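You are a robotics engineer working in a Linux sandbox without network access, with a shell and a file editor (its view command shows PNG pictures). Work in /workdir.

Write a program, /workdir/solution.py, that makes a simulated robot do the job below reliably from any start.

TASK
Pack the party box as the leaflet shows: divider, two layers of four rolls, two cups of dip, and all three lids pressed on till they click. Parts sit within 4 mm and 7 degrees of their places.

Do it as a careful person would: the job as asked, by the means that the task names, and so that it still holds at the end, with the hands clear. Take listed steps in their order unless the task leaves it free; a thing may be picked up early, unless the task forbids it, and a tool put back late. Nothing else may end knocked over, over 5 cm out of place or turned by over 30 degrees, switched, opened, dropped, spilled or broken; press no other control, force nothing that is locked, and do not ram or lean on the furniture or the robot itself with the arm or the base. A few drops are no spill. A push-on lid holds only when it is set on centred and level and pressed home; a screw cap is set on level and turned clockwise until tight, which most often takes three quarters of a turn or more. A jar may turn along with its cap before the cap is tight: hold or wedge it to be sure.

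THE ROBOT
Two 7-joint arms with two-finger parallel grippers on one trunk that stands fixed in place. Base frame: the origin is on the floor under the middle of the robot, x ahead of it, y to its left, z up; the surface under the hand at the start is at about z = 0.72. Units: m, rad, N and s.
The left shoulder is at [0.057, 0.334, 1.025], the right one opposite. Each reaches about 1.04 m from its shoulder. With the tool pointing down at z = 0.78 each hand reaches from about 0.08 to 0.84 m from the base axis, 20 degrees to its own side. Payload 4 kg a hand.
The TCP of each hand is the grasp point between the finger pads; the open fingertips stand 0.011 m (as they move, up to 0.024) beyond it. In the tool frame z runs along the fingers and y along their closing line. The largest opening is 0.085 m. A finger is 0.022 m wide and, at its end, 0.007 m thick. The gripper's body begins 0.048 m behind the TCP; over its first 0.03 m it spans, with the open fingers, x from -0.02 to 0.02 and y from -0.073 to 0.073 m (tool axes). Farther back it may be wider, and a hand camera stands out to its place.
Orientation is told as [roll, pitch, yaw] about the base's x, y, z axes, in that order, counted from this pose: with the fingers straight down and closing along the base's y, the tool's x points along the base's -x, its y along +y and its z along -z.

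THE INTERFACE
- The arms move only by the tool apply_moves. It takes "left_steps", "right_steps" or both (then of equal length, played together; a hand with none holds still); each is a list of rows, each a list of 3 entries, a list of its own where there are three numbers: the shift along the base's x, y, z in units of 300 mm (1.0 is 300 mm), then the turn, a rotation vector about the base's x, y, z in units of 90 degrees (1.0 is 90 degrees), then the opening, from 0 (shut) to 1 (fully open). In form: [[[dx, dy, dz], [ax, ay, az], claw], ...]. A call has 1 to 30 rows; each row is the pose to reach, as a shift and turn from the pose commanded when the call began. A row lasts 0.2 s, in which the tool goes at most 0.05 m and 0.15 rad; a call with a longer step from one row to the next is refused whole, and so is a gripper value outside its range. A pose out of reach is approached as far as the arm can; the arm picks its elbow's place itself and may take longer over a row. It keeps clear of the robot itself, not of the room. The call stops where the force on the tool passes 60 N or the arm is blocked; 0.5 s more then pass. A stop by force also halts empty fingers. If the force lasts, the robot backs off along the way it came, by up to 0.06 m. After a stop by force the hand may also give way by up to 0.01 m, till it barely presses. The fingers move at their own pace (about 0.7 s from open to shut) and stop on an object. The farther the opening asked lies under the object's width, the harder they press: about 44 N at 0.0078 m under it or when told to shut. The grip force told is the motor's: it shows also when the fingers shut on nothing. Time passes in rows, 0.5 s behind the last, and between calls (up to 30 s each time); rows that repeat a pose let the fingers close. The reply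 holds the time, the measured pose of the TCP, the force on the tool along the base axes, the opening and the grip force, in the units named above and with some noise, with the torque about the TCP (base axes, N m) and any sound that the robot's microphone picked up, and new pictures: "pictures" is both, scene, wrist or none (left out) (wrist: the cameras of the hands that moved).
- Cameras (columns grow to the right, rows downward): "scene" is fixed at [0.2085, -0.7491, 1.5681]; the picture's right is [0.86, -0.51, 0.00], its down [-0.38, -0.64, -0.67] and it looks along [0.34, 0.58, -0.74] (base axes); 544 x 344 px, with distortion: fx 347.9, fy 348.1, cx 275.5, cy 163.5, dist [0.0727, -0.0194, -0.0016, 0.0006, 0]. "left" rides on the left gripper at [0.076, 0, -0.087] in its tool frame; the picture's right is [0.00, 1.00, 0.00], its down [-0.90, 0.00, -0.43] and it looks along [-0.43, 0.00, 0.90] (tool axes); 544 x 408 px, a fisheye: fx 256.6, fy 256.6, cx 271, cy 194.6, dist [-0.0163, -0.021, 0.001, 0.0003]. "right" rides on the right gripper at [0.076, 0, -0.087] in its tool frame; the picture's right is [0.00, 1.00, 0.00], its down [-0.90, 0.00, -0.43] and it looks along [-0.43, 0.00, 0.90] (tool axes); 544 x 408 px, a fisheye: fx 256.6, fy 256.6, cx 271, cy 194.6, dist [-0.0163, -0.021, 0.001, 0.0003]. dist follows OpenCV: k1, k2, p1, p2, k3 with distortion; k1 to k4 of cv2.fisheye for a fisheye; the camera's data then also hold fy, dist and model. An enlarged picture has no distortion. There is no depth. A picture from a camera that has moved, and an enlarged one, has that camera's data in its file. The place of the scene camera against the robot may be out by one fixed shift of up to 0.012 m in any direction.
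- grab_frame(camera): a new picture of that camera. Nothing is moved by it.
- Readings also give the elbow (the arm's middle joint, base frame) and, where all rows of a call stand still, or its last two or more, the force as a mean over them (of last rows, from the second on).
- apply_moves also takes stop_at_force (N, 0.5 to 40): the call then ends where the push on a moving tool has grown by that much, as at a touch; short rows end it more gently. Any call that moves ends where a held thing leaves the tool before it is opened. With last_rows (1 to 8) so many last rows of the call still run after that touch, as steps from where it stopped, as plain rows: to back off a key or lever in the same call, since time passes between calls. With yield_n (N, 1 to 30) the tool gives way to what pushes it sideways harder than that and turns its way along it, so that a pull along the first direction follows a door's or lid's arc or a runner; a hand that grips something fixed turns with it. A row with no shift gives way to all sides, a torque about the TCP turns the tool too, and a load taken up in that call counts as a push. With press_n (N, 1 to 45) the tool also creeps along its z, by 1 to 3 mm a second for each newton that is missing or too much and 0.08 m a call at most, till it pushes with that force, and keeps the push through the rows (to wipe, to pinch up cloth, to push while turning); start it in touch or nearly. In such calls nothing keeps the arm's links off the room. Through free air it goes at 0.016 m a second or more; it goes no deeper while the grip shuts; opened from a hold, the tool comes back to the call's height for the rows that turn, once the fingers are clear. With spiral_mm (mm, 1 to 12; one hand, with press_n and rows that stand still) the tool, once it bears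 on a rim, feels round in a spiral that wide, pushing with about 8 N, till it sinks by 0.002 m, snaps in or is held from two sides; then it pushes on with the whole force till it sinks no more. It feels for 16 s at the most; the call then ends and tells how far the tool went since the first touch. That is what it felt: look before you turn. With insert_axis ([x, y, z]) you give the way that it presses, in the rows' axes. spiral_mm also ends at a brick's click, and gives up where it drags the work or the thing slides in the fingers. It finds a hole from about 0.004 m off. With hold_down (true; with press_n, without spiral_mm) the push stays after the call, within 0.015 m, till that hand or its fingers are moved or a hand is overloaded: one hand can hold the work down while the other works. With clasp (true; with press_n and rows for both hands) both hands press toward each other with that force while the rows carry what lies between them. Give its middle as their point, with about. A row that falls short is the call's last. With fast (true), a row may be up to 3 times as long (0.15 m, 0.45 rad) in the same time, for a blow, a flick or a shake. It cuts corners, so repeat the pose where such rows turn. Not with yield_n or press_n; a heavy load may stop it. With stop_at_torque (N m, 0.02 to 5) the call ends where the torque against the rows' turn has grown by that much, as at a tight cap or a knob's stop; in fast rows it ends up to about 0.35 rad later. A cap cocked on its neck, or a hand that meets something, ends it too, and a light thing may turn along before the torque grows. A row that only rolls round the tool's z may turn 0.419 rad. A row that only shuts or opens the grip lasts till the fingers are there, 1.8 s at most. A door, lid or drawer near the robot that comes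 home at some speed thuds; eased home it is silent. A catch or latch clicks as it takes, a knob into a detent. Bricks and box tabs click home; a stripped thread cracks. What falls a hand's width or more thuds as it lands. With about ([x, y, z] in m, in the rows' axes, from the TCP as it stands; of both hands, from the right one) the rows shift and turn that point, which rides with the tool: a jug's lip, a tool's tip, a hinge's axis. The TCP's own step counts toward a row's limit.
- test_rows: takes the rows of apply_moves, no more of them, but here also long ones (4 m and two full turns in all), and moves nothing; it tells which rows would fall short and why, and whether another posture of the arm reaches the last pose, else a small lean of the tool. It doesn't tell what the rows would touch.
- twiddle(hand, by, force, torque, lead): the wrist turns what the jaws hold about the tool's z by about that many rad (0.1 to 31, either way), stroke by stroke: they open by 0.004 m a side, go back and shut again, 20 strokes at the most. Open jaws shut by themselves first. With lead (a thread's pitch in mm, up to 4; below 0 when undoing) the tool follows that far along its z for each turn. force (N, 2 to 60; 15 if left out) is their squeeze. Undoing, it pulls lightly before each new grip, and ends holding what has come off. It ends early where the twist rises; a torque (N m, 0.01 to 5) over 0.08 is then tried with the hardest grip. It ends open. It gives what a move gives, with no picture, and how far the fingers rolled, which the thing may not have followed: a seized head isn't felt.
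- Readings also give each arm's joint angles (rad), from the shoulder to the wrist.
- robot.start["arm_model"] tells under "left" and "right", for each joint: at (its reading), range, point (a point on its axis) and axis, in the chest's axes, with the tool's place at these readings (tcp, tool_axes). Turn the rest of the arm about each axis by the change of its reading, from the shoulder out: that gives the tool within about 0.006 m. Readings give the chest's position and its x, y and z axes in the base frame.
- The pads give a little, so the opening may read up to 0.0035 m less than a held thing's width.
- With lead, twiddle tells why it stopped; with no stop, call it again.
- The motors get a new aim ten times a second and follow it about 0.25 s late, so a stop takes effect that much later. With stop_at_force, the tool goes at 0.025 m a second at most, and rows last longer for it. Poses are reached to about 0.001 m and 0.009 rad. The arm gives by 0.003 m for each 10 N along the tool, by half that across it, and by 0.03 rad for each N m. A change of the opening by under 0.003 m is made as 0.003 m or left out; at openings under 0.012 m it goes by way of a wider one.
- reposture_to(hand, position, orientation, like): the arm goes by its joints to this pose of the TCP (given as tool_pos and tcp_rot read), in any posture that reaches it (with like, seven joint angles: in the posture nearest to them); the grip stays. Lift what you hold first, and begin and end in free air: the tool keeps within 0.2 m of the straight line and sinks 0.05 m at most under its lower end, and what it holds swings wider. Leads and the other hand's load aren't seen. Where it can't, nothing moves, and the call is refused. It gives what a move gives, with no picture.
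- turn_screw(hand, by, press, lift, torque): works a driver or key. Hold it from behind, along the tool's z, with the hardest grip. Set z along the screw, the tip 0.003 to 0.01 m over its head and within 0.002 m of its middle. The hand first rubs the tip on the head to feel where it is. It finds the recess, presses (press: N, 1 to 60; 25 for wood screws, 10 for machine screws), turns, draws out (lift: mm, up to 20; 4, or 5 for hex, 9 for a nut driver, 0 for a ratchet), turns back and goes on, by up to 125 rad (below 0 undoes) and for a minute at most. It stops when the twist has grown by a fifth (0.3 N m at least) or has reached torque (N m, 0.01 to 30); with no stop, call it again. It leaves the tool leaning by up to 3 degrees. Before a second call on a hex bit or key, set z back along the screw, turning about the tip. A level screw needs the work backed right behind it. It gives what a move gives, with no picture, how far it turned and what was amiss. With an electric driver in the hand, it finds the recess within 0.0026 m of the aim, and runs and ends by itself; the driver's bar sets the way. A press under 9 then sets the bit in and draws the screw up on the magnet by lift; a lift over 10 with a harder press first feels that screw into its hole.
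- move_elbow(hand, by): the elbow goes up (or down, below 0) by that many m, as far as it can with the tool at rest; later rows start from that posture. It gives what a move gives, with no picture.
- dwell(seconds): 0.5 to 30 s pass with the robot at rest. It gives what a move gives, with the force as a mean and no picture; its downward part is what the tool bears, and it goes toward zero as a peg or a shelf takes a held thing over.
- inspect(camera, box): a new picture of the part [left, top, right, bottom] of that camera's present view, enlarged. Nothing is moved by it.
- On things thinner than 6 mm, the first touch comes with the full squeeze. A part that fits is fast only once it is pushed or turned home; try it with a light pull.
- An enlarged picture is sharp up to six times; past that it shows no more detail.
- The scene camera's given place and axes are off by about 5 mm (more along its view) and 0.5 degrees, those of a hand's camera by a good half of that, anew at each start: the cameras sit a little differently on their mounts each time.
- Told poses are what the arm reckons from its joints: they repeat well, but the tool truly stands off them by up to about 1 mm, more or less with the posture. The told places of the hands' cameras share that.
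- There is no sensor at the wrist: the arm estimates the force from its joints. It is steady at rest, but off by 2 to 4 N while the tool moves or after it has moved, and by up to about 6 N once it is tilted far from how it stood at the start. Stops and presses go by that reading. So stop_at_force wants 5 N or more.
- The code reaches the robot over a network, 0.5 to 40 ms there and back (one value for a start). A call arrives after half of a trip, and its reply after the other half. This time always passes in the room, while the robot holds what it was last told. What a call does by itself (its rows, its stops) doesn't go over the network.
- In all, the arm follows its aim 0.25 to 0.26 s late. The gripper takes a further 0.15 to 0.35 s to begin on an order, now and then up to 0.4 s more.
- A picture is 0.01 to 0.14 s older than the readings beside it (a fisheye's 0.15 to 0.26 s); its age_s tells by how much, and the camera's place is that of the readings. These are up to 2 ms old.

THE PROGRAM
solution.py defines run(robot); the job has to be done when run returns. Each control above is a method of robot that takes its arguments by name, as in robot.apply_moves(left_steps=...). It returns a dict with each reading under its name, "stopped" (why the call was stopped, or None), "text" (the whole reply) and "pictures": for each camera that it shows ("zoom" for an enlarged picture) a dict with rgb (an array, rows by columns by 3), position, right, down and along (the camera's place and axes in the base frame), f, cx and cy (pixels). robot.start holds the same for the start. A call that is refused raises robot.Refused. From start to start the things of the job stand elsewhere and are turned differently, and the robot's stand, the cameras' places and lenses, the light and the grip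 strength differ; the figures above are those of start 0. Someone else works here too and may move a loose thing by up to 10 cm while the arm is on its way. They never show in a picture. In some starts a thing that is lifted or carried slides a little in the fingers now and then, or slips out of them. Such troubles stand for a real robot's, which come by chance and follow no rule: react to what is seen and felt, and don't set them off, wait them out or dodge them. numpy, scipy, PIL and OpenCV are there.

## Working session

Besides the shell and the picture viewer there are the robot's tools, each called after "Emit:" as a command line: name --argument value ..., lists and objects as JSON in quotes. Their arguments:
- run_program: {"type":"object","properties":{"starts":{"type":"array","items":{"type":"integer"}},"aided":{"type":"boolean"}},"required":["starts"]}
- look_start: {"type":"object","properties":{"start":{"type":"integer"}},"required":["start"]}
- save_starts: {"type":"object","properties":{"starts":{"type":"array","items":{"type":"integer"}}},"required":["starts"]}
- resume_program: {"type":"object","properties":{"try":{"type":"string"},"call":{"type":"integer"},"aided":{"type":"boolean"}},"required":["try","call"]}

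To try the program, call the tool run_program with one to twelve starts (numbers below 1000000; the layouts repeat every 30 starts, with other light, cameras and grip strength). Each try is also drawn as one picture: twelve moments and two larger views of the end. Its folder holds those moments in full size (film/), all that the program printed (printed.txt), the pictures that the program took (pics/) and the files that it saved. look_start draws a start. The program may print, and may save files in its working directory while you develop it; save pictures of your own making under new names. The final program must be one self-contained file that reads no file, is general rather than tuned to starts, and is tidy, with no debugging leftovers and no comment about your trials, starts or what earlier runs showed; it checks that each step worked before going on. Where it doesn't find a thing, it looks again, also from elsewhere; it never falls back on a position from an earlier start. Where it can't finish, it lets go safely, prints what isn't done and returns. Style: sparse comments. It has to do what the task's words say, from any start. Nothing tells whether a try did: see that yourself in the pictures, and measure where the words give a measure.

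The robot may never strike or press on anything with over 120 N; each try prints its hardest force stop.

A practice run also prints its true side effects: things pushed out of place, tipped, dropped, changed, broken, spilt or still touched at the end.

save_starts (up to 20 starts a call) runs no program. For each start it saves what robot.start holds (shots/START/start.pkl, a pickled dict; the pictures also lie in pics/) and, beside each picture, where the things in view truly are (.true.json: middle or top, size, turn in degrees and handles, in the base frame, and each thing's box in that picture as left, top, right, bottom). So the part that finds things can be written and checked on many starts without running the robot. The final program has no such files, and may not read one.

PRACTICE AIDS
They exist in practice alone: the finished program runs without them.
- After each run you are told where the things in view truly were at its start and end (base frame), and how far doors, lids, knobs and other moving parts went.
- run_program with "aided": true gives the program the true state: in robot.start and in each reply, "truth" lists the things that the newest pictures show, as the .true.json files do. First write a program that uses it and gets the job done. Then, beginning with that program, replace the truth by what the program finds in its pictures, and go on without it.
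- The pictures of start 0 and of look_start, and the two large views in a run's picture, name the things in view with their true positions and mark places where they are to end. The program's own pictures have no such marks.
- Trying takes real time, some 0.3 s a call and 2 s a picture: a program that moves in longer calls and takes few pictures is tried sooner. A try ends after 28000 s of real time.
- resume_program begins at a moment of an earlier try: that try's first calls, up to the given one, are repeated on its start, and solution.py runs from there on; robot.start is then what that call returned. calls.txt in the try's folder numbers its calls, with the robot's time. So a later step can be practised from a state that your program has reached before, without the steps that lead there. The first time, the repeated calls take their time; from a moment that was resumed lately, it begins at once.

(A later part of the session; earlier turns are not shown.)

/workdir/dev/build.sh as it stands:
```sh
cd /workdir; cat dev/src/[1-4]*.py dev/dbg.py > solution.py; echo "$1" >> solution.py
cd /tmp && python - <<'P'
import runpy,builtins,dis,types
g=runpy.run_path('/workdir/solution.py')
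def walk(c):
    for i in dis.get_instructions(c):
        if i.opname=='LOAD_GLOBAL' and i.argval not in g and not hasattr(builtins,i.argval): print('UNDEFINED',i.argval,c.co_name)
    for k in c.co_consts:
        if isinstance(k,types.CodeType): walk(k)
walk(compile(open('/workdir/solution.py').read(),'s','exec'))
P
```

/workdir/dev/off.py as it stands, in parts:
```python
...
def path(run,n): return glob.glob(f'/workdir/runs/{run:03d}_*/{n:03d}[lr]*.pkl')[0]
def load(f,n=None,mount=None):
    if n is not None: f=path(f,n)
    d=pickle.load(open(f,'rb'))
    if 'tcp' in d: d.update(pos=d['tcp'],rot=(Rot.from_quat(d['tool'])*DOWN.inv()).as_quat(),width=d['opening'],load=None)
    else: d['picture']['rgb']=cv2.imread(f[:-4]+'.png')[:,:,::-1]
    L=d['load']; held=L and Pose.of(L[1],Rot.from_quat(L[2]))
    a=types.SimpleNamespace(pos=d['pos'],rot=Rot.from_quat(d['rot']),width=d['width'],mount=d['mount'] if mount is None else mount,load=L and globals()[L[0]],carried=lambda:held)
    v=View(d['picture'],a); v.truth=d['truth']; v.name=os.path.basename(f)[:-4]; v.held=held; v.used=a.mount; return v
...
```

Emit:
run_program --starts '[212,213,214,215,216,217,218,219,220,221,222,223]'

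```text
start 212: the program ran to its end; ended at 713 s after 577 calls; force stops 0; side effects: none; picture: runs/065_start212/film.png
truly, at the start (base frame, m): party box middle [0.435, -0.13, 0.751], turned -90.0 degrees; divider middle [0.355, -0.537, 0.751], turned -90.0 degrees; fluted liner middle [0.518, -0.345, 0.737], turned -90.0 degrees; fried party roll middle [0.519, 0.276, 0.734], turned -1.0 degrees; fried party roll middle [0.518, 0.221, 0.734], turned -1.0 degrees; fried party roll middle [0.517, 0.166, 0.734], turned -1.0 degrees; fried party roll middle [0.515, 0.111, 0.734], turned -1.0 degrees; fluted liner middle [0.518, -0.495, 0.737], turned -90.0 degrees; fried party roll middle [0.412, 0.279, 0.734], turned -1.0 degrees; fried party roll middle [0.411, 0.224, 0.734], turned -1.0 degrees; fried party roll middle [0.41, 0.169, 0.734], turned -1.0 degrees; fried party roll middle [0.408, 0.114, 0.734], turned -1.0 degrees; dip cup middle [0.32, 0.275, 0.742], turned -91.0 degrees; dip cup middle [0.318, 0.202, 0.742], turned -91.0 degrees; cup lid middle [0.317, 0.129, 0.728], turned -91.0 degrees; cup lid middle [0.315, 0.056, 0.728], turned -91.0 degrees
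truly, at the end (base frame, m): party box middle [0.438, -0.129, 0.751], turned -90.0 degrees; divider middle [0.438, -0.164, 0.751], turned -90.0 degrees; fluted liner middle [0.437, -0.093, 0.737], turned -90.0 degrees; fried party roll middle [0.438, -0.141, 0.762], turned 0.0 degrees; fried party roll middle [0.437, -0.078, 0.762], turned 1.0 degrees; fluted liner middle [0.437, -0.095, 0.763], turned -89.0 degrees; fried party roll middle [0.437, -0.049, 0.762], turned 1.0 degrees; fried party roll middle [0.438, -0.11, 0.762], turned 1.0 degrees; dip cup middle [0.408, -0.198, 0.742], turned -91.0 degrees; dip cup middle [0.468, -0.197, 0.742], turned -46.0 degrees; cup lid middle [0.408, -0.198, 0.758], turned -92.0 degrees; cup lid middle [0.468, -0.197, 0.758], turned -34.0 degrees; party box lid middle [0.438, -0.129, 0.789], turned -90.0 degrees
The box is packed and all three lids clicked.

start 213: the program ran to its end; ended at 819 s after 661 calls; force stops 0; side effects: none; picture: runs/065_start213/film.png
truly, at the start (base frame, m): party box middle [0.385, -0.13, 0.751], turned -90.0 degrees; divider middle [0.307, -0.529, 0.751], turned -88.0 degrees; fluted liner middle [0.464, -0.332, 0.737], turned -88.0 degrees; fried party roll middle [0.458, 0.274, 0.734], turned 1.0 degrees; fried party roll middle [0.459, 0.219, 0.734], turned 1.0 degrees; fried party roll middle [0.46, 0.164, 0.734], turned 1.0 degrees; fried party roll middle [0.461, 0.109, 0.734], turned 1.0 degrees; fluted liner middle [0.469, -0.482, 0.737], turned -88.0 degrees; fried party roll middle [0.351, 0.273, 0.734], turned 1.0 degrees; fried party roll middle [0.352, 0.218, 0.734], turned 1.0 degrees; fried party roll middle [0.353, 0.163, 0.734],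 turned 1.0 degrees; fried party roll middle [0.354, 0.108, 0.734], turned 1.0 degrees; dip cup middle [0.259, 0.266, 0.742], turned -89.0 degrees; dip cup middle [0.26, 0.193, 0.742], turned -89.0 degrees; cup lid middle [0.261, 0.12, 0.728], turned -89.0 degrees; cup lid middle [0.262, 0.047, 0.728], turned -89.0 degrees
truly, at the end (base frame, m): party box middle [0.387, -0.129, 0.751], turned -90.0 degrees; divider middle [0.387, -0.165, 0.751], turned -90.0 degrees; fluted liner middle [0.388, -0.096, 0.737], turned -90.0 degrees; fried party roll middle [0.386, -0.141, 0.762], turned 0.0 degrees; fried party roll middle [0.386, -0.08, 0.762], turned 0.0 degrees; fluted liner middle [0.385, -0.095, 0.763], turned -90.0 degrees; fried party roll middle [0.385, -0.049, 0.762], turned 0.0 degrees; fried party roll middle [0.388, -0.109, 0.762], turned 1.0 degrees; dip cup middle [0.358, -0.199, 0.742], turned -88.0 degrees; dip cup middle [0.417, -0.198, 0.742], turned -133.0 degrees; cup lid middle [0.417, -0.198, 0.758], turned -44.0 degrees; cup lid middle [0.358, -0.199, 0.758], turned -44.0 degrees; party box lid middle [0.387, -0.129, 0.789], turned -90.0 degrees
The box is packed and all three lids clicked.

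start 214: the program ran to its end; ended at 806 s after 648 calls; force stops 0; side effects: none; picture: runs/065_start214/film.png
truly, at the start (base frame, m): party box middle [0.522, -0.181, 0.751], turned -94.0 degrees; divider middle [0.455, -0.587, 0.751], turned -90.0 degrees; fluted liner middle [0.618, -0.395, 0.737], turned -90.0 degrees; fried party roll middle [0.601, 0.216, 0.734], turned 2.0 degrees; fried party roll middle [0.603, 0.161, 0.734], turned 2.0 degrees; fried party roll middle [0.605, 0.106, 0.734], turned 2.0 degrees; fried party roll middle [0.607, 0.051, 0.734], turned 2.0 degrees; fluted liner middle [0.618, -0.545, 0.737], turned -90.0 degrees; fried party roll middle [0.494, 0.212, 0.734], turned 2.0 degrees; fried party roll middle [0.496, 0.157, 0.734], turned 2.0 degrees; fried party roll middle [0.498, 0.102, 0.734], turned 2.0 degrees; fried party roll middle [0.5, 0.047, 0.734], turned 2.0 degrees; dip cup middle [0.402, 0.203, 0.742], turned -88.0 degrees; dip cup middle [0.405, 0.13, 0.742], turned -88.0 degrees; cup lid middle [0.408, 0.057, 0.728], turned -88.0 degrees; cup lid middle [0.41, -0.016, 0.728], turned -88.0 degrees
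truly, at the end (base frame, m): party box middle [0.525, -0.181, 0.751], turned -94.0 degrees; divider middle [0.523, -0.215, 0.751], turned -94.0 degrees; fluted liner middle [0.528, -0.145, 0.737], turned -94.0 degrees; fried party roll middle [0.528, -0.191, 0.762], turned -4.0 degrees; fried party roll middle [0.532, -0.099, 0.762], turned -4.0 degrees; fried party roll middle [0.532, -0.13, 0.762], turned -4.0 degrees; fluted liner middle [0.53, -0.145, 0.763], turned -94.0 degrees; fried party roll middle [0.527, -0.163, 0.762], turned -4.0 degrees; dip cup middle [0.492, -0.246, 0.742], turned -59.0 degrees; dip cup middle [0.55, -0.252, 0.742], turned -136.0 degrees; cup lid middle [0.55, -0.252, 0.758], turned -46.0 degrees; cup lid middle [0.492, -0.246, 0.758], turned -150.0 degrees; party box lid middle [0.525, -0.181, 0.789], turned -94.0 degrees
The liner has to be taken anew.
The box is packed and all three lids clicked.

start 215: the program ran to its end; ended at 893 s after 698 calls; force stops 0; side effects: none; picture: runs/065_start215/film.png
truly, at the start (base frame, m): party box middle [0.425, -0.233, 0.751], turned -85.0 degrees; divider middle [0.355, -0.637, 0.751], turned -90.0 degrees; fluted liner middle [0.518, -0.445, 0.737], turned -90.0 degrees; fried party roll middle [0.52, 0.179, 0.734], turned 2.0 degrees; fried party roll middle [0.522, 0.124, 0.734], turned 2.0 degrees; fried party roll middle [0.524, 0.069, 0.734], turned 2.0 degrees; fried party roll middle [0.526, 0.014, 0.734], turned 2.0 degrees; fluted liner middle [0.518, -0.595, 0.737], turned -90.0 degrees; fried party roll middle [0.413, 0.175, 0.734], turned 2.0 degrees; fried party roll middle [0.415, 0.12, 0.734], turned 2.0 degrees; fried party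 roll middle [0.417, 0.065, 0.734], turned 2.0 degrees; fried party roll middle [0.419, 0.01, 0.734], turned 2.0 degrees; dip cup middle [0.321, 0.166, 0.742], turned -88.0 degrees; dip cup middle [0.324, 0.093, 0.742], turned -88.0 degrees; cup lid middle [0.327, 0.02, 0.728], turned -88.0 degrees; cup lid middle [0.329, -0.053, 0.728], turned -88.0 degrees
truly, at the end (base frame, m): party box middle [0.426, -0.232, 0.751], turned -84.0 degrees; divider middle [0.429, -0.267, 0.751], turned -84.0 degrees; fluted liner middle [0.423, -0.197, 0.763], turned -85.0 degrees; fried party roll middle [0.429, -0.243, 0.762], turned 5.0 degrees; fried party roll middle [0.421, -0.182, 0.762], turned 5.0 degrees; fried party roll middle [0.428, -0.244, 0.736], turned 6.0 degrees; fried party roll middle [0.421, -0.182, 0.736], turned 5.0 degrees; fluted liner middle [0.423, -0.197, 0.737], turned -84.0 degrees; fried party roll middle [0.419, -0.151, 0.762], turned 5.0 degrees; fried party roll middle [0.424, -0.213, 0.762], turned 4.0 degrees; fried party roll middle [0.419, -0.151, 0.736], turned 6.0 degrees; fried party roll middle [0.424, -0.211, 0.736], turned 6.0 degrees; dip cup middle [0.462, -0.297, 0.742], turned -126.0 degrees; dip cup middle [0.404, -0.302, 0.742], turned -49.0 degrees; cup lid middle [0.404, -0.302, 0.758], turned -38.0 degrees; cup lid middle [0.462, -0.297, 0.758], turned -36.0 degrees
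The liner has to be taken anew.
The box is packed and all three lids clicked.

start 216: the program ran to its end; ended at 742 s after 605 calls; force stops 0; side effects: none; picture: runs/065_start216/film.png
truly, at the start (base frame, m): party box middle [0.483, -0.234, 0.751], turned -91.0 degrees; divider middle [0.41, -0.644, 0.751], turned -86.0 degrees; fluted liner middle [0.56, -0.441, 0.737], turned -86.0 degrees; fried party roll middle [0.56, 0.177, 0.734], turned 1.0 degrees; fried party roll middle [0.561, 0.122, 0.734], turned 1.0 degrees; fried party roll middle [0.562, 0.067, 0.734], turned 1.0 degrees; fried party roll middle [0.564, 0.012, 0.734], turned 1.0 degrees; fluted liner middle [0.57, -0.591, 0.737], turned -86.0 degrees; fried party roll middle [0.453, 0.174, 0.734], turned 1.0 degrees; fried party roll middle [0.454, 0.119, 0.734], turned 1.0 degrees; fried party roll middle [0.455, 0.064, 0.734], turned 1.0 degrees; fried party roll middle [0.457, 0.009, 0.734], turned 1.0 degrees; dip cup middle [0.361, 0.166, 0.742], turned -89.0 degrees; dip cup middle [0.363, 0.093, 0.742], turned -89.0 degrees; cup lid middle [0.364, 0.02, 0.728], turned -89.0 degrees; cup lid middle [0.366, -0.053, 0.728], turned -89.0 degrees
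truly, at the end (base frame, m): party box middle [0.486, -0.234, 0.751], turned -90.0 degrees; divider middle [0.486, -0.269, 0.751], turned -91.0 degrees; fluted liner middle [0.487, -0.199, 0.737], turned -91.0 degrees; fried party roll middle [0.485, -0.246, 0.762], turned -1.0 degrees; fried party roll middle [0.487, -0.186, 0.762], turned -1.0 degrees; fried party roll middle [0.485, -0.245, 0.736], turned -1.0 degrees; fried party roll middle [0.487, -0.184, 0.736], turned -1.0 degrees; fluted liner middle [0.485, -0.199, 0.763], turned -91.0 degrees; fried party roll middle [0.484, -0.153, 0.762], turned -1.0 degrees; fried party roll middle [0.486, -0.215, 0.762], turned 1.0 degrees; fried party roll middle [0.486, -0.154, 0.736], turned -1.0 degrees; fried party roll middle [0.487, -0.214, 0.736], turned -1.0 degrees; dip cup middle [0.516, -0.302, 0.742], turned -134.0 degrees; dip cup middle [0.456, -0.301, 0.742], turned -55.0 degrees; cup lid middle [0.516, -0.302, 0.758], turned -44.0 degrees; cup lid middle [0.456, -0.301, 0.758], turned -31.0 degrees
The box is packed and all three lids clicked.

start 217: the program ran to its end; ended at 726 s after 567 calls; force stops 0; side effects: none; picture: runs/065_start217/film.png
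truly, at the start (base frame, m): party box middle [0.517, -0.081, 0.751], turned -86.0 degrees; divider middle [0.455, -0.487, 0.751], turned -90.0 degrees; fluted liner middle [0.618, -0.295, 0.737], turned -90.0 degrees; fried party roll middle [0.621, 0.332, 0.734], turned 1.0 degrees; fried party roll middle [0.622, 0.277, 0.734], turned 1.0 degrees; fried party roll middle [0.623, 0.222, 0.734], turned 1.0 degrees; fried party roll middle [0.625, 0.167, 0.734], turned 1.0 degrees; fluted liner middle [0.618, -0.445, 0.737], turned -90.0 degrees; fried party roll middle [0.514, 0.33, 0.734], turned 1.0 degrees; fried party roll middle [0.515, 0.275, 0.734], turned 1.0 degrees; fried party roll middle [0.516, 0.22, 0.734], turned 1.0 degrees; fried party roll middle [0.518, 0.165, 0.734], turned 1.0 degrees; dip cup middle [0.422, 0.322, 0.742], turned -89.0 degrees; dip cup middle [0.424, 0.249, 0.742], turned -89.0 degrees; cup lid middle [0.425, 0.176, 0.728], turned -89.0 degrees; cup lid middle [0.427, 0.103, 0.728], turned -89.0 degrees
truly, at the end (base frame, m): party box middle [0.52, -0.082, 0.751], turned -85.0 degrees; divider middle [0.523, -0.117, 0.751], turned -86.0 degrees; fluted liner middle [0.517, -0.048, 0.737], turned -85.0 degrees; fried party roll middle [0.521, -0.093, 0.762], turned 5.0 degrees; fried party roll middle [0.517, -0.032, 0.762], turned 4.0 degrees; fluted liner middle [0.517, -0.048, 0.763], turned -85.0 degrees; fried party roll middle [0.514, -0.003, 0.762], turned 4.0 degrees; fried party roll middle [0.52, -0.063, 0.762], turned 4.0 degrees; dip cup middle [0.497, -0.152, 0.742], turned -72.0 degrees; dip cup middle [0.554, -0.147, 0.742], turned -128.0 degrees; cup lid middle [0.497, -0.152, 0.758], turned -39.0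 degrees; cup lid middle [0.554, -0.147, 0.758], turned -27.0 degrees; party box lid middle [0.52, -0.082, 0.789], turned -85.0 degrees
The box is packed and all three lids clicked.

start 218: the program ran to its end; ended at 762 s after 613 calls; force stops 0; side effects: none; picture: runs/065_start218/film.png
truly, at the start (base frame, m): party box middle [0.436, -0.247, 0.751], turned -88.0 degrees; divider middle [0.355, -0.637, 0.751], turned -90.0 degrees; fluted liner middle [0.518, -0.445, 0.737], turned -90.0 degrees; fried party roll middle [0.528, 0.178, 0.734], turned 0.0 degrees; fried party roll middle [0.529, 0.123, 0.734], turned 0.0 degrees; fried party roll middle [0.529, 0.068, 0.734], turned 0.0 degrees; fried party roll middle [0.53, 0.013, 0.734], turned 0.0 degrees; fluted liner middle [0.518, -0.595, 0.737], turned -90.0 degrees; fried party roll middle [0.421, 0.177, 0.734], turned 0.0 degrees; fried party roll middle [0.422, 0.122, 0.734], turned 0.0 degrees; fried party roll middle [0.422, 0.067, 0.734], turned 0.0 degrees; fried party roll middle [0.423, 0.012, 0.734], turned 0.0 degrees; dip cup middle [0.329, 0.17, 0.742], turned -90.0 degrees; dip cup middle [0.33, 0.097, 0.742], turned -90.0 degrees; cup lid middle [0.331, 0.024, 0.728], turned -90.0 degrees; cup lid middle [0.331, -0.049, 0.728], turned -90.0 degrees
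truly, at the end (base frame, m): party box middle [0.439, -0.247, 0.751], turned -88.0 degrees; divider middle [0.44, -0.282, 0.751], turned -88.0 degrees; fluted liner middle [0.436, -0.213, 0.763], turned -88.0 degrees; fried party roll middle [0.439, -0.258, 0.762], turned 2.0 degrees; fried party roll middle [0.436, -0.199, 0.762], turned 2.0 degrees; fried party roll middle [0.439, -0.257, 0.736], turned 2.0 degrees; fried party roll middle [0.438, -0.197, 0.736], turned 3.0 degrees; fluted liner middle [0.438, -0.212, 0.737], turned -88.0 degrees; fried party roll middle [0.435, -0.167, 0.762], turned 2.0 degrees; fried party roll middle [0.437, -0.229, 0.762], turned 1.0 degrees; fried party roll middle [0.435, -0.167, 0.736], turned 2.0 degrees; fried party roll middle [0.439, -0.226, 0.736], turned 2.0 degrees; dip cup middle [0.472, -0.313, 0.742], turned -132.0 degrees; dip cup middle [0.413, -0.317, 0.742], turned -54.0 degrees; cup lid middle [0.413, -0.317, 0.758], turned -87.0 degrees; cup lid middle [0.472, -0.313, 0.758], turned -28.0 degrees
The box is packed and all three lids clicked.

start 219: the program ran to its end; ended at 817 s after 661 calls; force stops 0; side effects: none; picture: runs/065_start219/film.png
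truly, at the start (base frame, m): party box middle [0.522, -0.187, 0.751], turned -87.0 degrees; divider middle [0.455, -0.587, 0.751], turned -90.0 degrees; fluted liner middle [0.618, -0.395, 0.737], turned -90.0 degrees; fried party roll middle [0.603, 0.234, 0.734], turned 0.0 degrees; fried party roll middle [0.603, 0.179, 0.734], turned 0.0 degrees; fried party roll middle [0.603, 0.124, 0.734], turned 0.0 degrees; fried party roll middle [0.603, 0.069, 0.734], turned 0.0 degrees; fluted liner middle [0.618, -0.545, 0.737], turned -90.0 degrees; fried party roll middle [0.496, 0.234, 0.734], turned 0.0 degrees; fried party roll middle [0.496, 0.179, 0.734], turned 0.0 degrees; fried party roll middle [0.496, 0.124, 0.734], turned 0.0 degrees; fried party roll middle [0.496, 0.069, 0.734], turned 0.0 degrees; dip cup middle [0.404, 0.228, 0.742], turned -90.0 degrees; dip cup middle [0.404, 0.155, 0.742], turned -90.0 degrees; cup lid middle [0.404, 0.082, 0.728], turned -90.0 degrees; cup lid middle [0.405, 0.009, 0.728], turned -90.0 degrees
truly, at the end (base frame, m): party box middle [0.537, -0.182, 0.751], turned -112.0 degrees; divider middle [0.524, -0.214, 0.751], turned -112.0 degrees; fried party roll middle [0.567, -0.107, 0.762], turned -22.0 degrees; fried party roll middle [0.556, -0.135, 0.762], turned -22.0 degrees; fried party roll middle [0.546, -0.164, 0.762], turned -22.0 degrees; fluted liner middle [0.549, -0.15, 0.763], turned -112.0 degrees; fried party roll middle [0.533, -0.193, 0.762], turned -22.0 degrees; dip cup middle [0.485, -0.235, 0.742], turned -111.0 degrees; dip cup middle [0.539, -0.257, 0.742], turned -157.0 degrees; cup lid middle [0.485, -0.235, 0.758], turned -168.0 degrees; cup lid middle [0.539, -0.257, 0.758], turned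 -53.0 degrees; party box lid middle [0.537, -0.182, 0.789], turned 69.0 degrees
The divider has to be taken anew.
The box is packed and all three lids clicked.

start 220: the program ran to its end; ended at 729 s after 591 calls; force stops 0; side effects: none; picture: runs/065_start220/film.png
truly, at the start (base frame, m): party box middle [0.419, -0.181, 0.751], turned -93.0 degrees; divider middle [0.355, -0.587, 0.751], turned -90.0 degrees; fluted liner middle [0.518, -0.395, 0.737], turned -90.0 degrees; fried party roll middle [0.517, 0.225, 0.734], turned 0.0 degrees; fried party roll middle [0.517, 0.17, 0.734], turned 0.0 degrees; fried party roll middle [0.517, 0.115, 0.734], turned 0.0 degrees; fried party roll middle [0.517, 0.06, 0.734], turned 0.0 degrees; fluted liner middle [0.518, -0.545, 0.737], turned -90.0 degrees; fried party roll middle [0.41, 0.225, 0.734], turned 0.0 degrees; fried party roll middle [0.41, 0.17, 0.734], turned 0.0 degrees; fried party roll middle [0.41, 0.115, 0.734], turned 0.0 degrees; fried party roll middle [0.41, 0.06, 0.734], turned 0.0 degrees; dip cup middle [0.318, 0.219, 0.742], turned -90.0 degrees; dip cup middle [0.318, 0.146, 0.742], turned -90.0 degrees; cup lid middle [0.318, 0.073, 0.728], turned -90.0 degrees; cup lid middle [0.318, 0.0, 0.728], turned -90.0 degrees
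truly, at the end (base frame, m): party box middle [0.421, -0.181, 0.751], turned -93.0 degrees; divider middle [0.42, -0.215, 0.751], turned -93.0 degrees; fluted liner middle [0.422, -0.146, 0.763], turned -93.0 degrees; fried party roll middle [0.421, -0.192, 0.762], turned -2.0 degrees; fried party roll middle [0.424, -0.131, 0.762], turned -3.0 degrees; fried party roll middle [0.424, -0.101, 0.762], turned -3.0 degrees; fried party roll middle [0.421, -0.162, 0.762], turned -1.0 degrees; dip cup middle [0.448, -0.251, 0.742], turned -138.0 degrees; dip cup middle [0.389, -0.247, 0.742], turned -59.0 degrees; cup lid middle [0.389, -0.247, 0.758], turned -48.0 degrees; cup lid middle [0.448, -0.251, 0.758], turned -48.0 degrees; party box lid middle [0.421, -0.181, 0.789], turned -93.0 degrees
The box is packed and all three lids clicked.

start 221: the program ran to its end; ended at 758 s after 617 calls; force stops 0; side effects: none; picture: runs/065_start221/film.png
truly, at the start (base frame, m): party box middle [0.421, -0.185, 0.751], turned -85.0 degrees; divider middle [0.357, -0.579, 0.751], turned -91.0 degrees; fluted liner middle [0.523, -0.389, 0.737], turned -91.0 degrees; fried party roll middle [0.52, 0.225, 0.734], turned 3.0 degrees; fried party roll middle [0.523, 0.17, 0.734], turned 3.0 degrees; fried party roll middle [0.526, 0.116, 0.734], turned 3.0 degrees; fried party roll middle [0.529, 0.061, 0.734], turned 3.0 degrees; fluted liner middle [0.521, -0.539, 0.737], turned -91.0 degrees; fried party roll middle [0.413, 0.22, 0.734], turned 3.0 degrees; fried party roll middle [0.416, 0.165, 0.734], turned 3.0 degrees; fried party roll middle [0.419, 0.11, 0.734], turned 3.0 degrees; fried party roll middle [0.422, 0.055, 0.734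], turned 3.0 degrees; dip cup middle [0.321, 0.208, 0.742], turned -87.0 degrees; dip cup middle [0.325, 0.136, 0.742], turned -87.0 degrees; cup lid middle [0.329, 0.063, 0.728], turned -87.0 degrees; cup lid middle [0.333, -0.01, 0.728], turned -87.0 degrees
truly, at the end (base frame, m): party box middle [0.422, -0.185, 0.751], turned -85.0 degrees; divider middle [0.426, -0.219, 0.751], turned -85.0 degrees; fluted liner middle [0.42, -0.15, 0.763], turned -85.0 degrees; fried party roll middle [0.423, -0.195, 0.762], turned 5.0 degrees; fried party roll middle [0.419, -0.134, 0.762], turned 5.0 degrees; fluted liner middle [0.419, -0.149, 0.737], turned -85.0 degrees; fried party roll middle [0.416, -0.105, 0.762], turned 5.0 degrees; fried party roll middle [0.424, -0.165, 0.762], turned 5.0 degrees; dip cup middle [0.458, -0.25, 0.742], turned -126.0 degrees; dip cup middle [0.399, -0.256, 0.742], turned -50.0 degrees; cup lid middle [0.458, -0.25, 0.758], turned -36.0 degrees; cup lid middle [0.399, -0.256, 0.758], turned -141.0 degrees; party box lid middle [0.422, -0.185, 0.789], turned -85.0 degrees
The box is packed and all three lids clicked.

start 222: the program ran to its end; ended at 850 s after 671 calls; force stops 0; side effects: none; picture: runs/065_start222/film.png
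truly, at the start (base frame, m): party box middle [0.383, -0.193, 0.751], turned -94.0 degrees; divider middle [0.305, -0.587, 0.751], turned -90.0 degrees; fluted liner middle [0.468, -0.395, 0.737], turned -90.0 degrees; fried party roll middle [0.463, 0.232, 0.734], turned 0.0 degrees; fried party roll middle [0.463, 0.177, 0.734], turned 0.0 degrees; fried party roll middle [0.463, 0.122, 0.734], turned 0.0 degrees; fried party roll middle [0.463, 0.067, 0.734], turned 0.0 degrees; fluted liner middle [0.468, -0.545, 0.737], turned -90.0 degrees; fried party roll middle [0.356, 0.232, 0.734], turned 0.0 degrees; fried party roll middle [0.356, 0.177, 0.734], turned 0.0 degrees; fried party roll middle [0.356, 0.122, 0.734], turned 0.0 degrees; fried party roll middle [0.356, 0.067, 0.734], turned 0.0 degrees; dip cup middle [0.264, 0.227, 0.742], turned -90.0 degrees; dip cup middle [0.264, 0.154, 0.742], turned -90.0 degrees; cup lid middle [0.264, 0.081, 0.728], turned -90.0 degrees; cup lid middle [0.264, 0.008, 0.728], turned -90.0 degrees
truly, at the end (base frame, m): party box middle [0.384, -0.192, 0.751], turned -94.0 degrees; divider middle [0.382, -0.227, 0.751], turned -94.0 degrees; fluted liner middle [0.387, -0.157, 0.737], turned -94.0 degrees; fried party roll middle [0.383, -0.203, 0.762], turned -6.0 degrees; fried party roll middle [0.387, -0.143, 0.762], turned -4.0 degrees; fried party roll middle [0.384, -0.205, 0.736], turned -4.0 degrees; fried party roll middle [0.387, -0.142, 0.736], turned -4.0 degrees; fluted liner middle [0.385, -0.156, 0.763], turned -94.0 degrees; fried party roll middle [0.389, -0.111, 0.762], turned -3.0 degrees; fried party roll middle [0.387, -0.171, 0.762], turned -5.0 degrees; fried party roll middle [0.389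, -0.109, 0.736], turned -4.0 degrees; fried party roll middle [0.385, -0.175, 0.736], turned -4.0 degrees; dip cup middle [0.41, -0.262, 0.742], turned -139.0 degrees; dip cup middle [0.35, -0.258, 0.742], turned -60.0 degrees; cup lid middle [0.41, -0.262, 0.758], turned -39.0 degrees; cup lid middle [0.35, -0.258, 0.758], turned -51.0 degrees
The box is packed and all three lids clicked.

start 223: the program ran to its end; ended at 809 s after 627 calls; force stops 0; side effects: none; picture: runs/065_start223/film.png
truly, at the start (base frame, m): party box middle [0.52, -0.136, 0.751], turned -92.0 degrees; divider middle [0.455, -0.537, 0.751], turned -90.0 degrees; fluted liner middle [0.618, -0.345, 0.737], turned -90.0 degrees; fried party roll middle [0.605, 0.277, 0.734], turned 3.0 degrees; fried party roll middle [0.608, 0.222, 0.734], turned 3.0 degrees; fried party roll middle [0.611, 0.167, 0.734], turned 3.0 degrees; fried party roll middle [0.614, 0.112, 0.734], turned 3.0 degrees; fluted liner middle [0.618, -0.495, 0.737], turned -90.0 degrees; fried party roll middle [0.498, 0.271, 0.734], turned 3.0 degrees; fried party roll middle [0.501, 0.216, 0.734], turned 3.0 degrees; fried party roll middle [0.504, 0.161, 0.734], turned 3.0 degrees; fried party roll middle [0.507, 0.106, 0.734], turned 3.0 degrees; dip cup middle [0.407, 0.26, 0.742], turned -87.0 degrees; dip cup middle [0.411, 0.187, 0.742], turned -87.0 degrees; cup lid middle [0.415, 0.114, 0.728], turned -87.0 degrees; cup lid middle [0.419, 0.041, 0.728], turned -87.0 degrees
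truly, at the end (base frame, m): party box middle [0.523, -0.135, 0.751], turned -92.0 degrees; divider middle [0.522, -0.17, 0.751], turned -92.0 degrees; fluted liner middle [0.524, -0.099, 0.737], turned -92.0 degrees; fried party roll middle [0.52, -0.147, 0.762], turned -2.0 degrees; fried party roll middle [0.522, -0.087, 0.762], turned -2.0 degrees; fluted liner middle [0.521, -0.101, 0.763], turned -92.0 degrees; fried party roll middle [0.524, -0.055, 0.762], turned -2.0 degrees; fried party roll middle [0.523, -0.115, 0.762], turned -2.0 degrees; dip cup middle [0.49, -0.203, 0.742], turned -57.0 degrees; dip cup middle [0.55, -0.204, 0.742], turned -133.0 degrees; cup lid middle [0.55, -0.204, 0.758], turned -133.0 degrees; cup lid middle [0.49, -0.203, 0.758], turned -147.0 degrees; party box lid middle [0.523, -0.135, 0.789], turned -92.0 degrees
The box lid has to be taken anew.
The box is packed and all three lids clicked.
```

View /workdir/runs/065_start219/film.png

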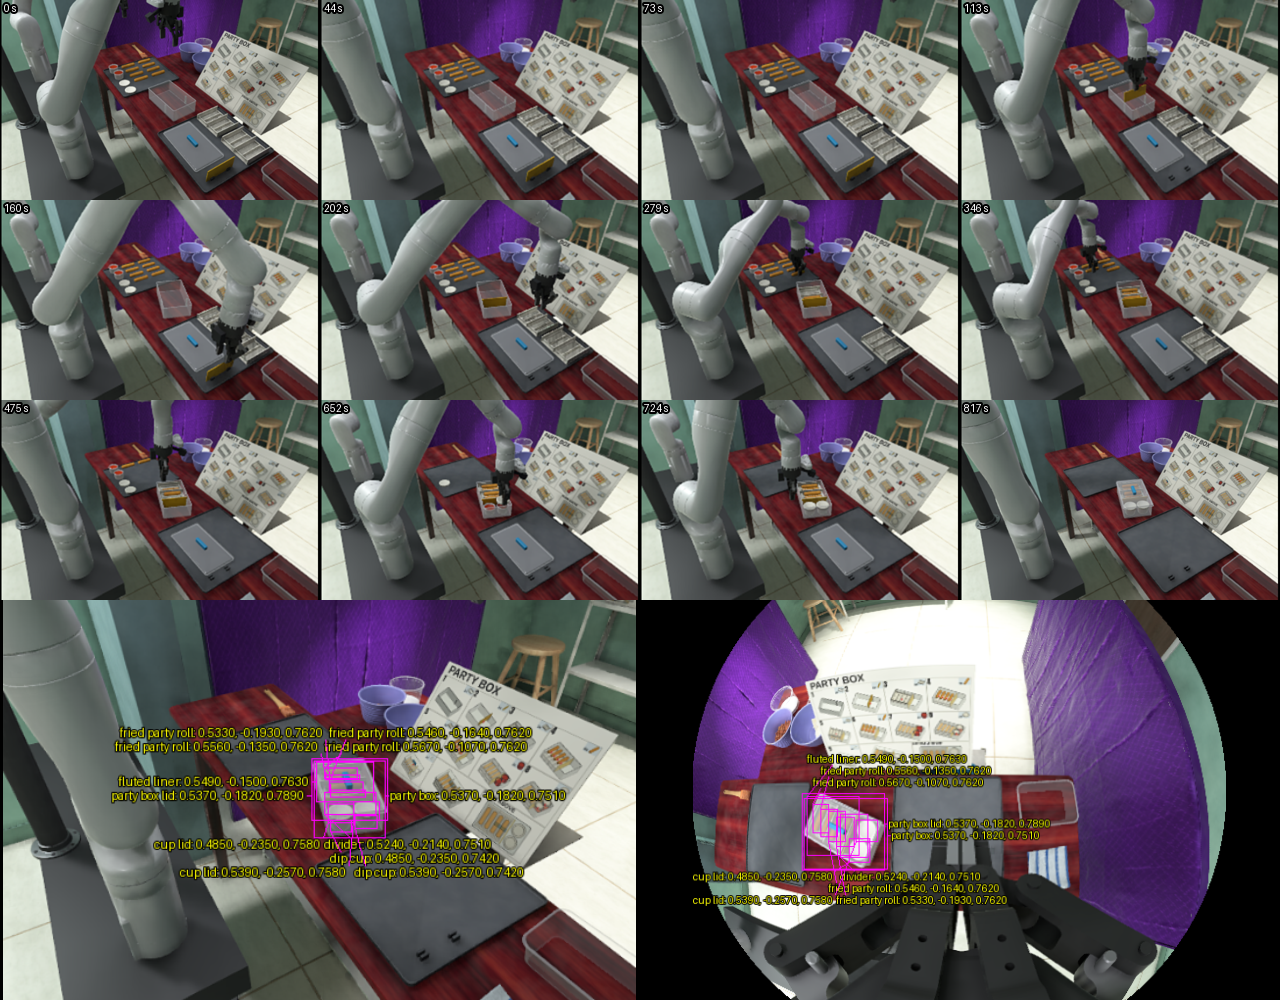

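```bash
cd /workdir; ls runs/065_start219/pics/*.png | head -60 | xargs -n1 basename | tr '\n' ' '; echo; sed -n 30,150p runs/065_start219/calls.txt | awk '{printf "%s:%s:%s ", $1,$2,substr($4,1,4)}'
```

```text
000_left.png 000_right.png 000_scene.png 007_right.png 010_right.png 012_right.png 015_right.png 017_right.png 020_right.png 022_right.png 027_left.png 031_left.png 035_left.png 037_left.png 040_left.png 042_left.png 047_right.png 050_right.png 053_right.png 056_right.png 065_right.png 068_right.png 074_right.png 077_right.png 081_right.png 086_right.png 090_right.png 093_right.png 099_right.png 102_right.png 105_right.png 111_right.png 114_right.png 118_right.png 123_right.png 137_right.png 140_right.png 148_right.png 151_right.png 157_right.png 158_zoom.png 167_right.png 169_right.png 173_right.png 181_right.png 184_right.png 193_right.png 195_right.png 198_right.png 216_right.png 221_right.png 223_right.png 227_right.png 248_right.png 256_right.png 258_right.png 261_right.png 285_right.png 291_right.png 293_right.png 
30:63.4:appl 31:63.4:grab 32:66.6:appl 33:66.6:grab 34:68.2:appl 35:72.6:appl 36:75.3:appl 37:75.3:grab 38:80.1:appl 39:80.1:grab 40:87.3:appl 41:87.3:grab 42:88.8:appl 43:90.1:appl 44:90.1:grab 45:90.9:appl 46:93.1:appl 47:94.2:appl 48:95.3:appl 49:96.7:appl 50:100.4:appl 51:100.4:grab 52:101.5:appl 53:102.8:appl 54:102.8:grab 55:104.1:appl 56:105.6:appl 57:106.7:appl 58:107.7:appl 59:107.7:grab 60:108.7:appl 61:110.4:appl 62:110.4:grab 63:111.5:appl 64:112.8:appl 65:112.8:grab 66:114.1:appl 67:115.6:appl 68:116.7:appl 69:117.7:appl 70:117.7:grab 71:118.7:appl 72:120.4:appl 73:120.4:grab 74:121.5:appl 75:122.8:appl 76:122.8:grab 77:124.0:appl 78:125.4:appl 79:126.5:appl 80:127.4:appl 81:127.5:grab 82:128.5:appl 83:130.2:appl 84:130.2:grab 85:131.3:appl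 86:132.6:appl 87:132.6:grab 88:133.9:appl 89:135.4:appl 90:136.5:appl 91:137.5:appl 92:137.5:grab 93:138.5:appl 94:140.2:appl 95:140.2:grab 96:141.3:appl 97:142.6:appl 98:142.6:grab 99:143.8:appl 100:145.4:appl 101:146.5:appl 102:147.4:appl 103:147.5:grab 104:148.4:appl 105:151.2:appl 106:152.2:appl 107:153.2:appl 108:154.1:appl 109:155.8:appl 110:157.1:appl 111:158.1:appl 112:158.8:appl 113:159.5:appl 114:161.3:appl 115:161.3:grab 116:162.3:appl 117:163.6:appl 118:163.6:grab 119:164.4:appl 120:166.6:appl 121:167.7:appl 122:169.0:appl 123:170.4:appl 124:174.1:appl 125:174.1:grab 126:175.2:appl 127:176.5:appl 128:176.5:grab 129:177.7:appl 130:179.5:appl 131:180.6:appl 132:181.5:appl 133:181.6:grab 134:181.7:insp 135:182.7:appl 136:183.6:appl 137:186.3:appl 138:189.8:appl 139:190.9:appl 140:192.1:appl 141:194.0:appl 142:194.0:grab 143:199.3:appl 144:199.3:grab 145:201.6:appl 146:202.9:appl 147:202.9:grab 148:203.8:appl 149:205.9:appl 150:207.1:appl 
```

```bash
cd /workdir; python - <<'E'
import cv2,numpy as np,glob
ims=[]
for n in '056 065 068 074 077 081 086 090 093 099 102 105'.split():
    im=cv2.imread(f'/workdir/runs/065_start219/pics/{n}_right.png')[0:340,60:484]; im=im.copy(); cv2.putText(im,n,(5,25),0,0.8,(0,255,255),2); ims.append(im)
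cv2.imwrite('pics/m.png',np.vstack([np.hstack(ims[i:i+3]) for i in range(0,12,3)]))
E
```

```text
(no output)
```

View /workdir/pics/m.png

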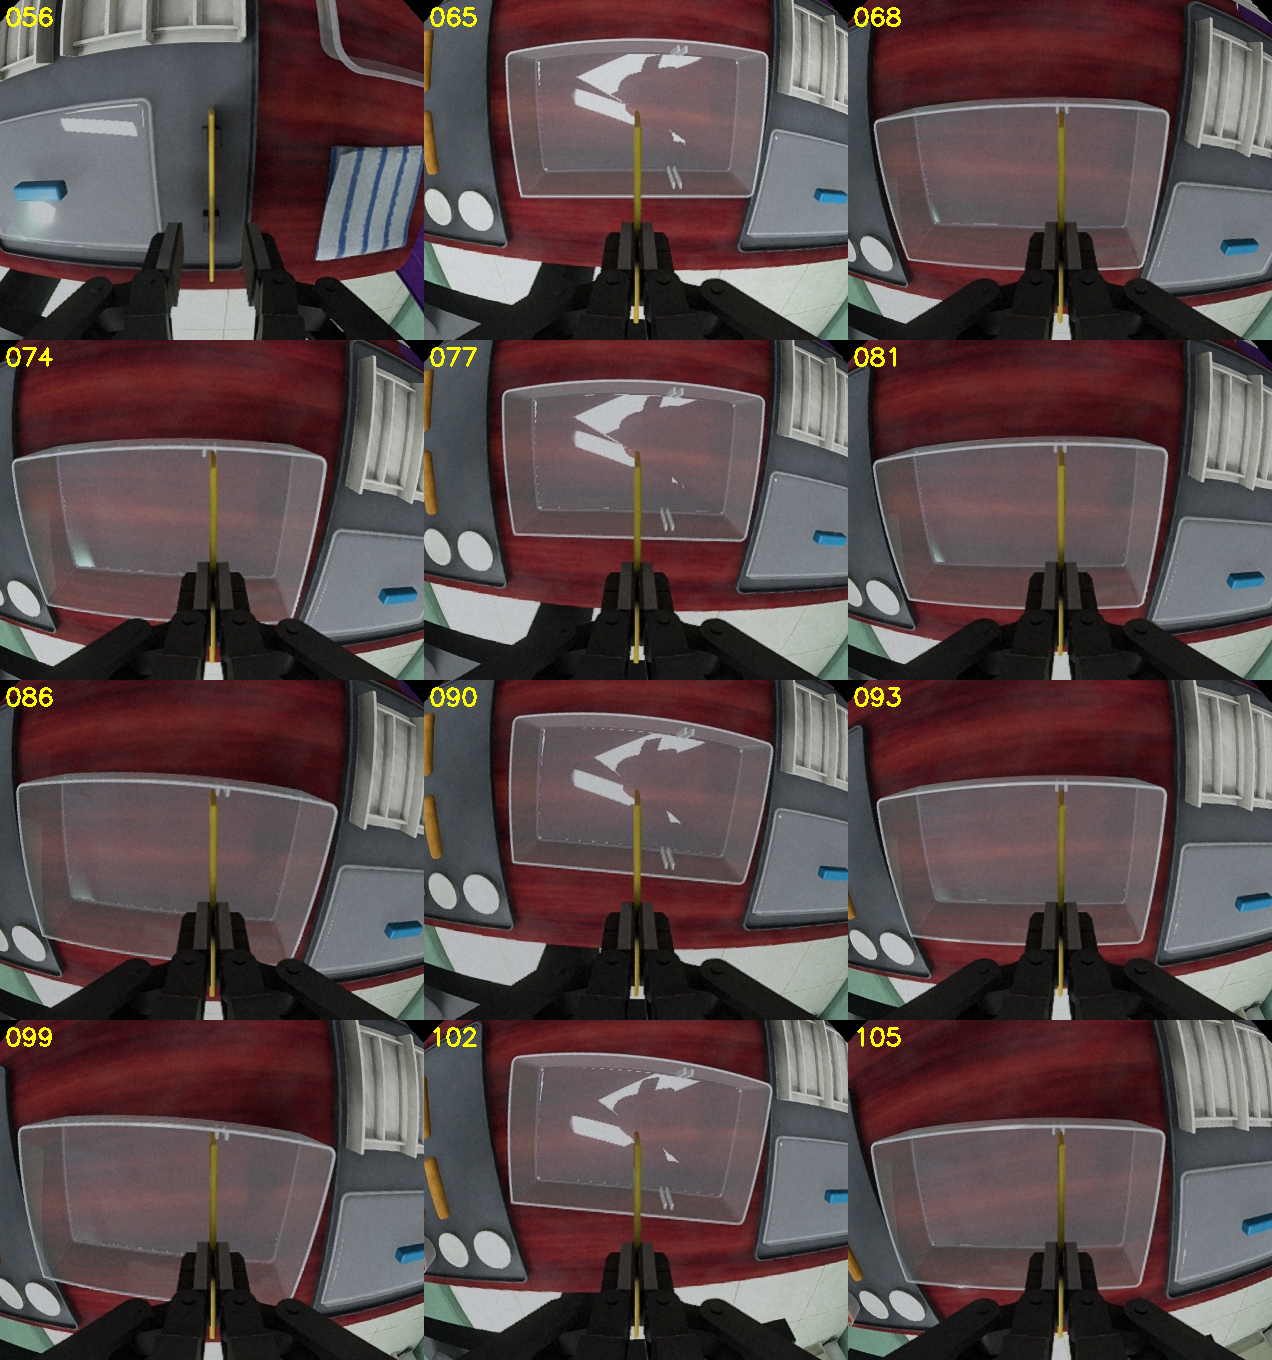

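```bash
cd /workdir; bash dev/build.sh "SKIP=('cup','box lid','liner','roll','even')"; echo ok
```

```text
ok
```

Emit:
run_program --starts '[219]' --aided true

```text
start 219: the program ran to its end; ended at 132 s after 77 calls; force stops 0; side effects: none; picture: runs/066_start219/film.png
truly, at the start (base frame, m): party box middle [0.522, -0.187, 0.751], turned -87.0 degrees; divider middle [0.455, -0.587, 0.751], turned -90.0 degrees; fluted liner middle [0.618, -0.395, 0.737], turned -90.0 degrees; fried party roll middle [0.603, 0.234, 0.734], turned 0.0 degrees; fried party roll middle [0.603, 0.179, 0.734], turned 0.0 degrees; fried party roll middle [0.603, 0.124, 0.734], turned 0.0 degrees; fried party roll middle [0.603, 0.069, 0.734], turned 0.0 degrees; fluted liner middle [0.618, -0.545, 0.737], turned -90.0 degrees; fried party roll middle [0.496, 0.234, 0.734], turned 0.0 degrees; fried party roll middle [0.496, 0.179, 0.734], turned 0.0 degrees; fried party roll middle [0.496, 0.124, 0.734], turned 0.0 degrees; fried party roll middle [0.496, 0.069, 0.734], turned 0.0 degrees; dip cup middle [0.404, 0.228, 0.742], turned -90.0 degrees; dip cup middle [0.404, 0.155, 0.742], turned -90.0 degrees; cup lid middle [0.404, 0.082, 0.728], turned -90.0 degrees; cup lid middle [0.405, 0.009, 0.728], turned -90.0 degrees
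truly, at the end (base frame, m): party box middle [0.522, -0.188, 0.751], turned -87.0 degrees; divider middle [0.523, -0.223, 0.751], turned -87.0 degrees; fluted liner middle [0.618, -0.395, 0.737], turned -90.0 degrees; fried party roll middle [0.603, 0.234, 0.734], turned 0.0 degrees; fried party roll middle [0.603, 0.179, 0.734], turned 0.0 degrees; fried party roll middle [0.603, 0.124, 0.734], turned 0.0 degrees; fried party roll middle [0.603, 0.069, 0.734], turned 0.0 degrees; fluted liner middle [0.618, -0.545, 0.737], turned -90.0 degrees; fried party roll middle [0.496, 0.234, 0.734], turned 0.0 degrees; fried party roll middle [0.496, 0.179, 0.734], turned 0.0 degrees; fried party roll middle [0.496, 0.124, 0.734], turned 0.0 degrees; fried party roll middle [0.496, 0.069, 0.734], turned 0.0 degrees; dip cup middle [0.404, 0.228, 0.742], turned -90.0 degrees; dip cup middle [0.404, 0.155, 0.742], turned -90.0 degrees; cup lid middle [0.404, 0.082, 0.728], turned -90.0 degrees; cup lid middle [0.405, 0.009, 0.728], turned -90.0 degrees
The box is packed and all three lids clicked.
```

```bash
cd /workdir; sed -n '/== divider/,$p' runs/066_start219/log.txt | cut -c1-160; python - <<'E'
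import glob,pickle,os
for f in sorted(glob.glob('/workdir/runs/066_start219/*.pkl'))[17:]:
    d=pickle.load(open(f,'rb')); t=d['truth'] or []
    print(os.path.basename(f)[:-4],(d['pos']*1e3).round(),[(x['centre'],x['yaw'],x['tilt'],x['foot_top_z']) for x in t if x['name'] in('divider',)],[(x['centre'][:2],x['yaw']) for x in t if x['name']=='party box'])
E
```

```text
013 == divider 43.9
013 sighted divider 0 []
015 sighted divider 1 [[455.4 -586.4 778.0 a0.3 s0.99]]
017   top -0.4
017 near divider [454.7 -586.0 778.0 a180.2 s1.00] [-0.4  0.   0. ] pitch 0
017 grip 0.0026 37.2
019 lowered -1.7 [ 0.8 -0.6 -0.2] False
021   try 0.0 0.0 761.8 in
021 lowered 0.0 [-0.6 -0.7  3.1] False
022 CHECK divider [-35.1   0.9  -4. ] [0.  0.  0.4] 0.85 true (-35 1 -31 a0 t0)
018r_examine [ 475. -190.  884.] [([0.475, -0.19, 0.852], -87.0, 0, [0.825, 0.879])] [([0.522, -0.187], -87.0)]
019r_approach [ 523. -222.  849.] [([0.524, -0.222, 0.817], -87.0, 0, [0.79, 0.844])] [([0.522, -0.187], -87.0)]
020r_enter [ 524. -222.  834.] [([0.524, -0.222, 0.802], -87.0, 0, [0.775, 0.829])] [([0.522, -0.187], -87.0)]
021rz_regard [ 524. -222.  834.] [([0.524, -0.222, 0.802], -87.0, 0, [0.775, 0.829])] [([0.522, -0.187], -87.0)]
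022r_examine [ 476. -190.  884.] [([0.523, -0.223, 0.751], -87.0, 0, [0.724, 0.778])] [([0.522, -0.188], -87.0)]
```

```bash
cd /workdir; cat > solution.py <<'E'
def run(robot):
    s = robot.start
    print(s['right_tool_pos'], s['right_tcp_rot'], s['right_wrist_force'], s['right_gripper_width'], s.get('stopped'))
    t = robot.grab_frame(camera='right')['truth']
    print([(x['name'], x['centre'], x['yaw'], x['tilt'], x['foot_top_z']) for x in t if x['name'] in ('divider', 'party box')])
E
```

```text
(no output)
```

Emit:
resume_program --try "065_start219" --call 55 --aided true

```text
start 219: the program ran to its end; ended at 104 s after 1 calls; force stops 0; side effects: pb divider is still touched; picture: runs/067_start219/film.png
truly, at the start (base frame, m): party box middle [0.522, -0.187, 0.751], turned -87.0 degrees; divider middle [0.455, -0.587, 0.751], turned -90.0 degrees; fluted liner middle [0.618, -0.395, 0.737], turned -90.0 degrees; fried party roll middle [0.603, 0.234, 0.734], turned 0.0 degrees; fried party roll middle [0.603, 0.179, 0.734], turned 0.0 degrees; fried party roll middle [0.603, 0.124, 0.734], turned 0.0 degrees; fried party roll middle [0.603, 0.069, 0.734], turned 0.0 degrees; fluted liner middle [0.618, -0.545, 0.737], turned -90.0 degrees; fried party roll middle [0.496, 0.234, 0.734], turned 0.0 degrees; fried party roll middle [0.496, 0.179, 0.734], turned 0.0 degrees; fried party roll middle [0.496, 0.124, 0.734], turned 0.0 degrees; fried party roll middle [0.496, 0.069, 0.734], turned 0.0 degrees; dip cup middle [0.404, 0.228, 0.742], turned -90.0 degrees; dip cup middle [0.404, 0.155, 0.742], turned -90.0 degrees; cup lid middle [0.404, 0.082, 0.728], turned -90.0 degrees; cup lid middle [0.405, 0.009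, 0.728], turned -90.0 degrees
truly, at the end (base frame, m): party box middle [0.522, -0.187, 0.751], turned -87.0 degrees; divider middle [0.523, -0.222, 0.81], turned -67.0 degrees; fluted liner middle [0.618, -0.395, 0.737], turned -90.0 degrees; fried party roll middle [0.603, 0.234, 0.734], turned 0.0 degrees; fried party roll middle [0.603, 0.179, 0.734], turned 0.0 degrees; fried party roll middle [0.603, 0.124, 0.734], turned 0.0 degrees; fried party roll middle [0.603, 0.069, 0.734], turned 0.0 degrees; fluted liner middle [0.618, -0.545, 0.737], turned -90.0 degrees; fried party roll middle [0.496, 0.234, 0.734], turned 0.0 degrees; fried party roll middle [0.496, 0.179, 0.734], turned 0.0 degrees; fried party roll middle [0.496, 0.124, 0.734], turned 0.0 degrees; fried party roll middle [0.496, 0.069, 0.734], turned 0.0 degrees; dip cup middle [0.404, 0.228, 0.742], turned -90.0 degrees; dip cup middle [0.404, 0.155, 0.742], turned -90.0 degrees; cup lid middle [0.404, 0.082, 0.728], turned -90.0 degrees; cup lid middle [0.405, 0.009, 0.728], turned -90.0 degrees
[0.5236, -0.2219, 0.848] [-0.003, -0.005, -2.744] [-1.2, -0.8, 0.8] 0.0026 None
[('party box', [0.522, -0.187, 0.751], -87.0, 0, [0.72, 0.782]), ('divider', [0.523, -0.222, 0.81], -67.0, 0, [0.783, 0.837])]
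```

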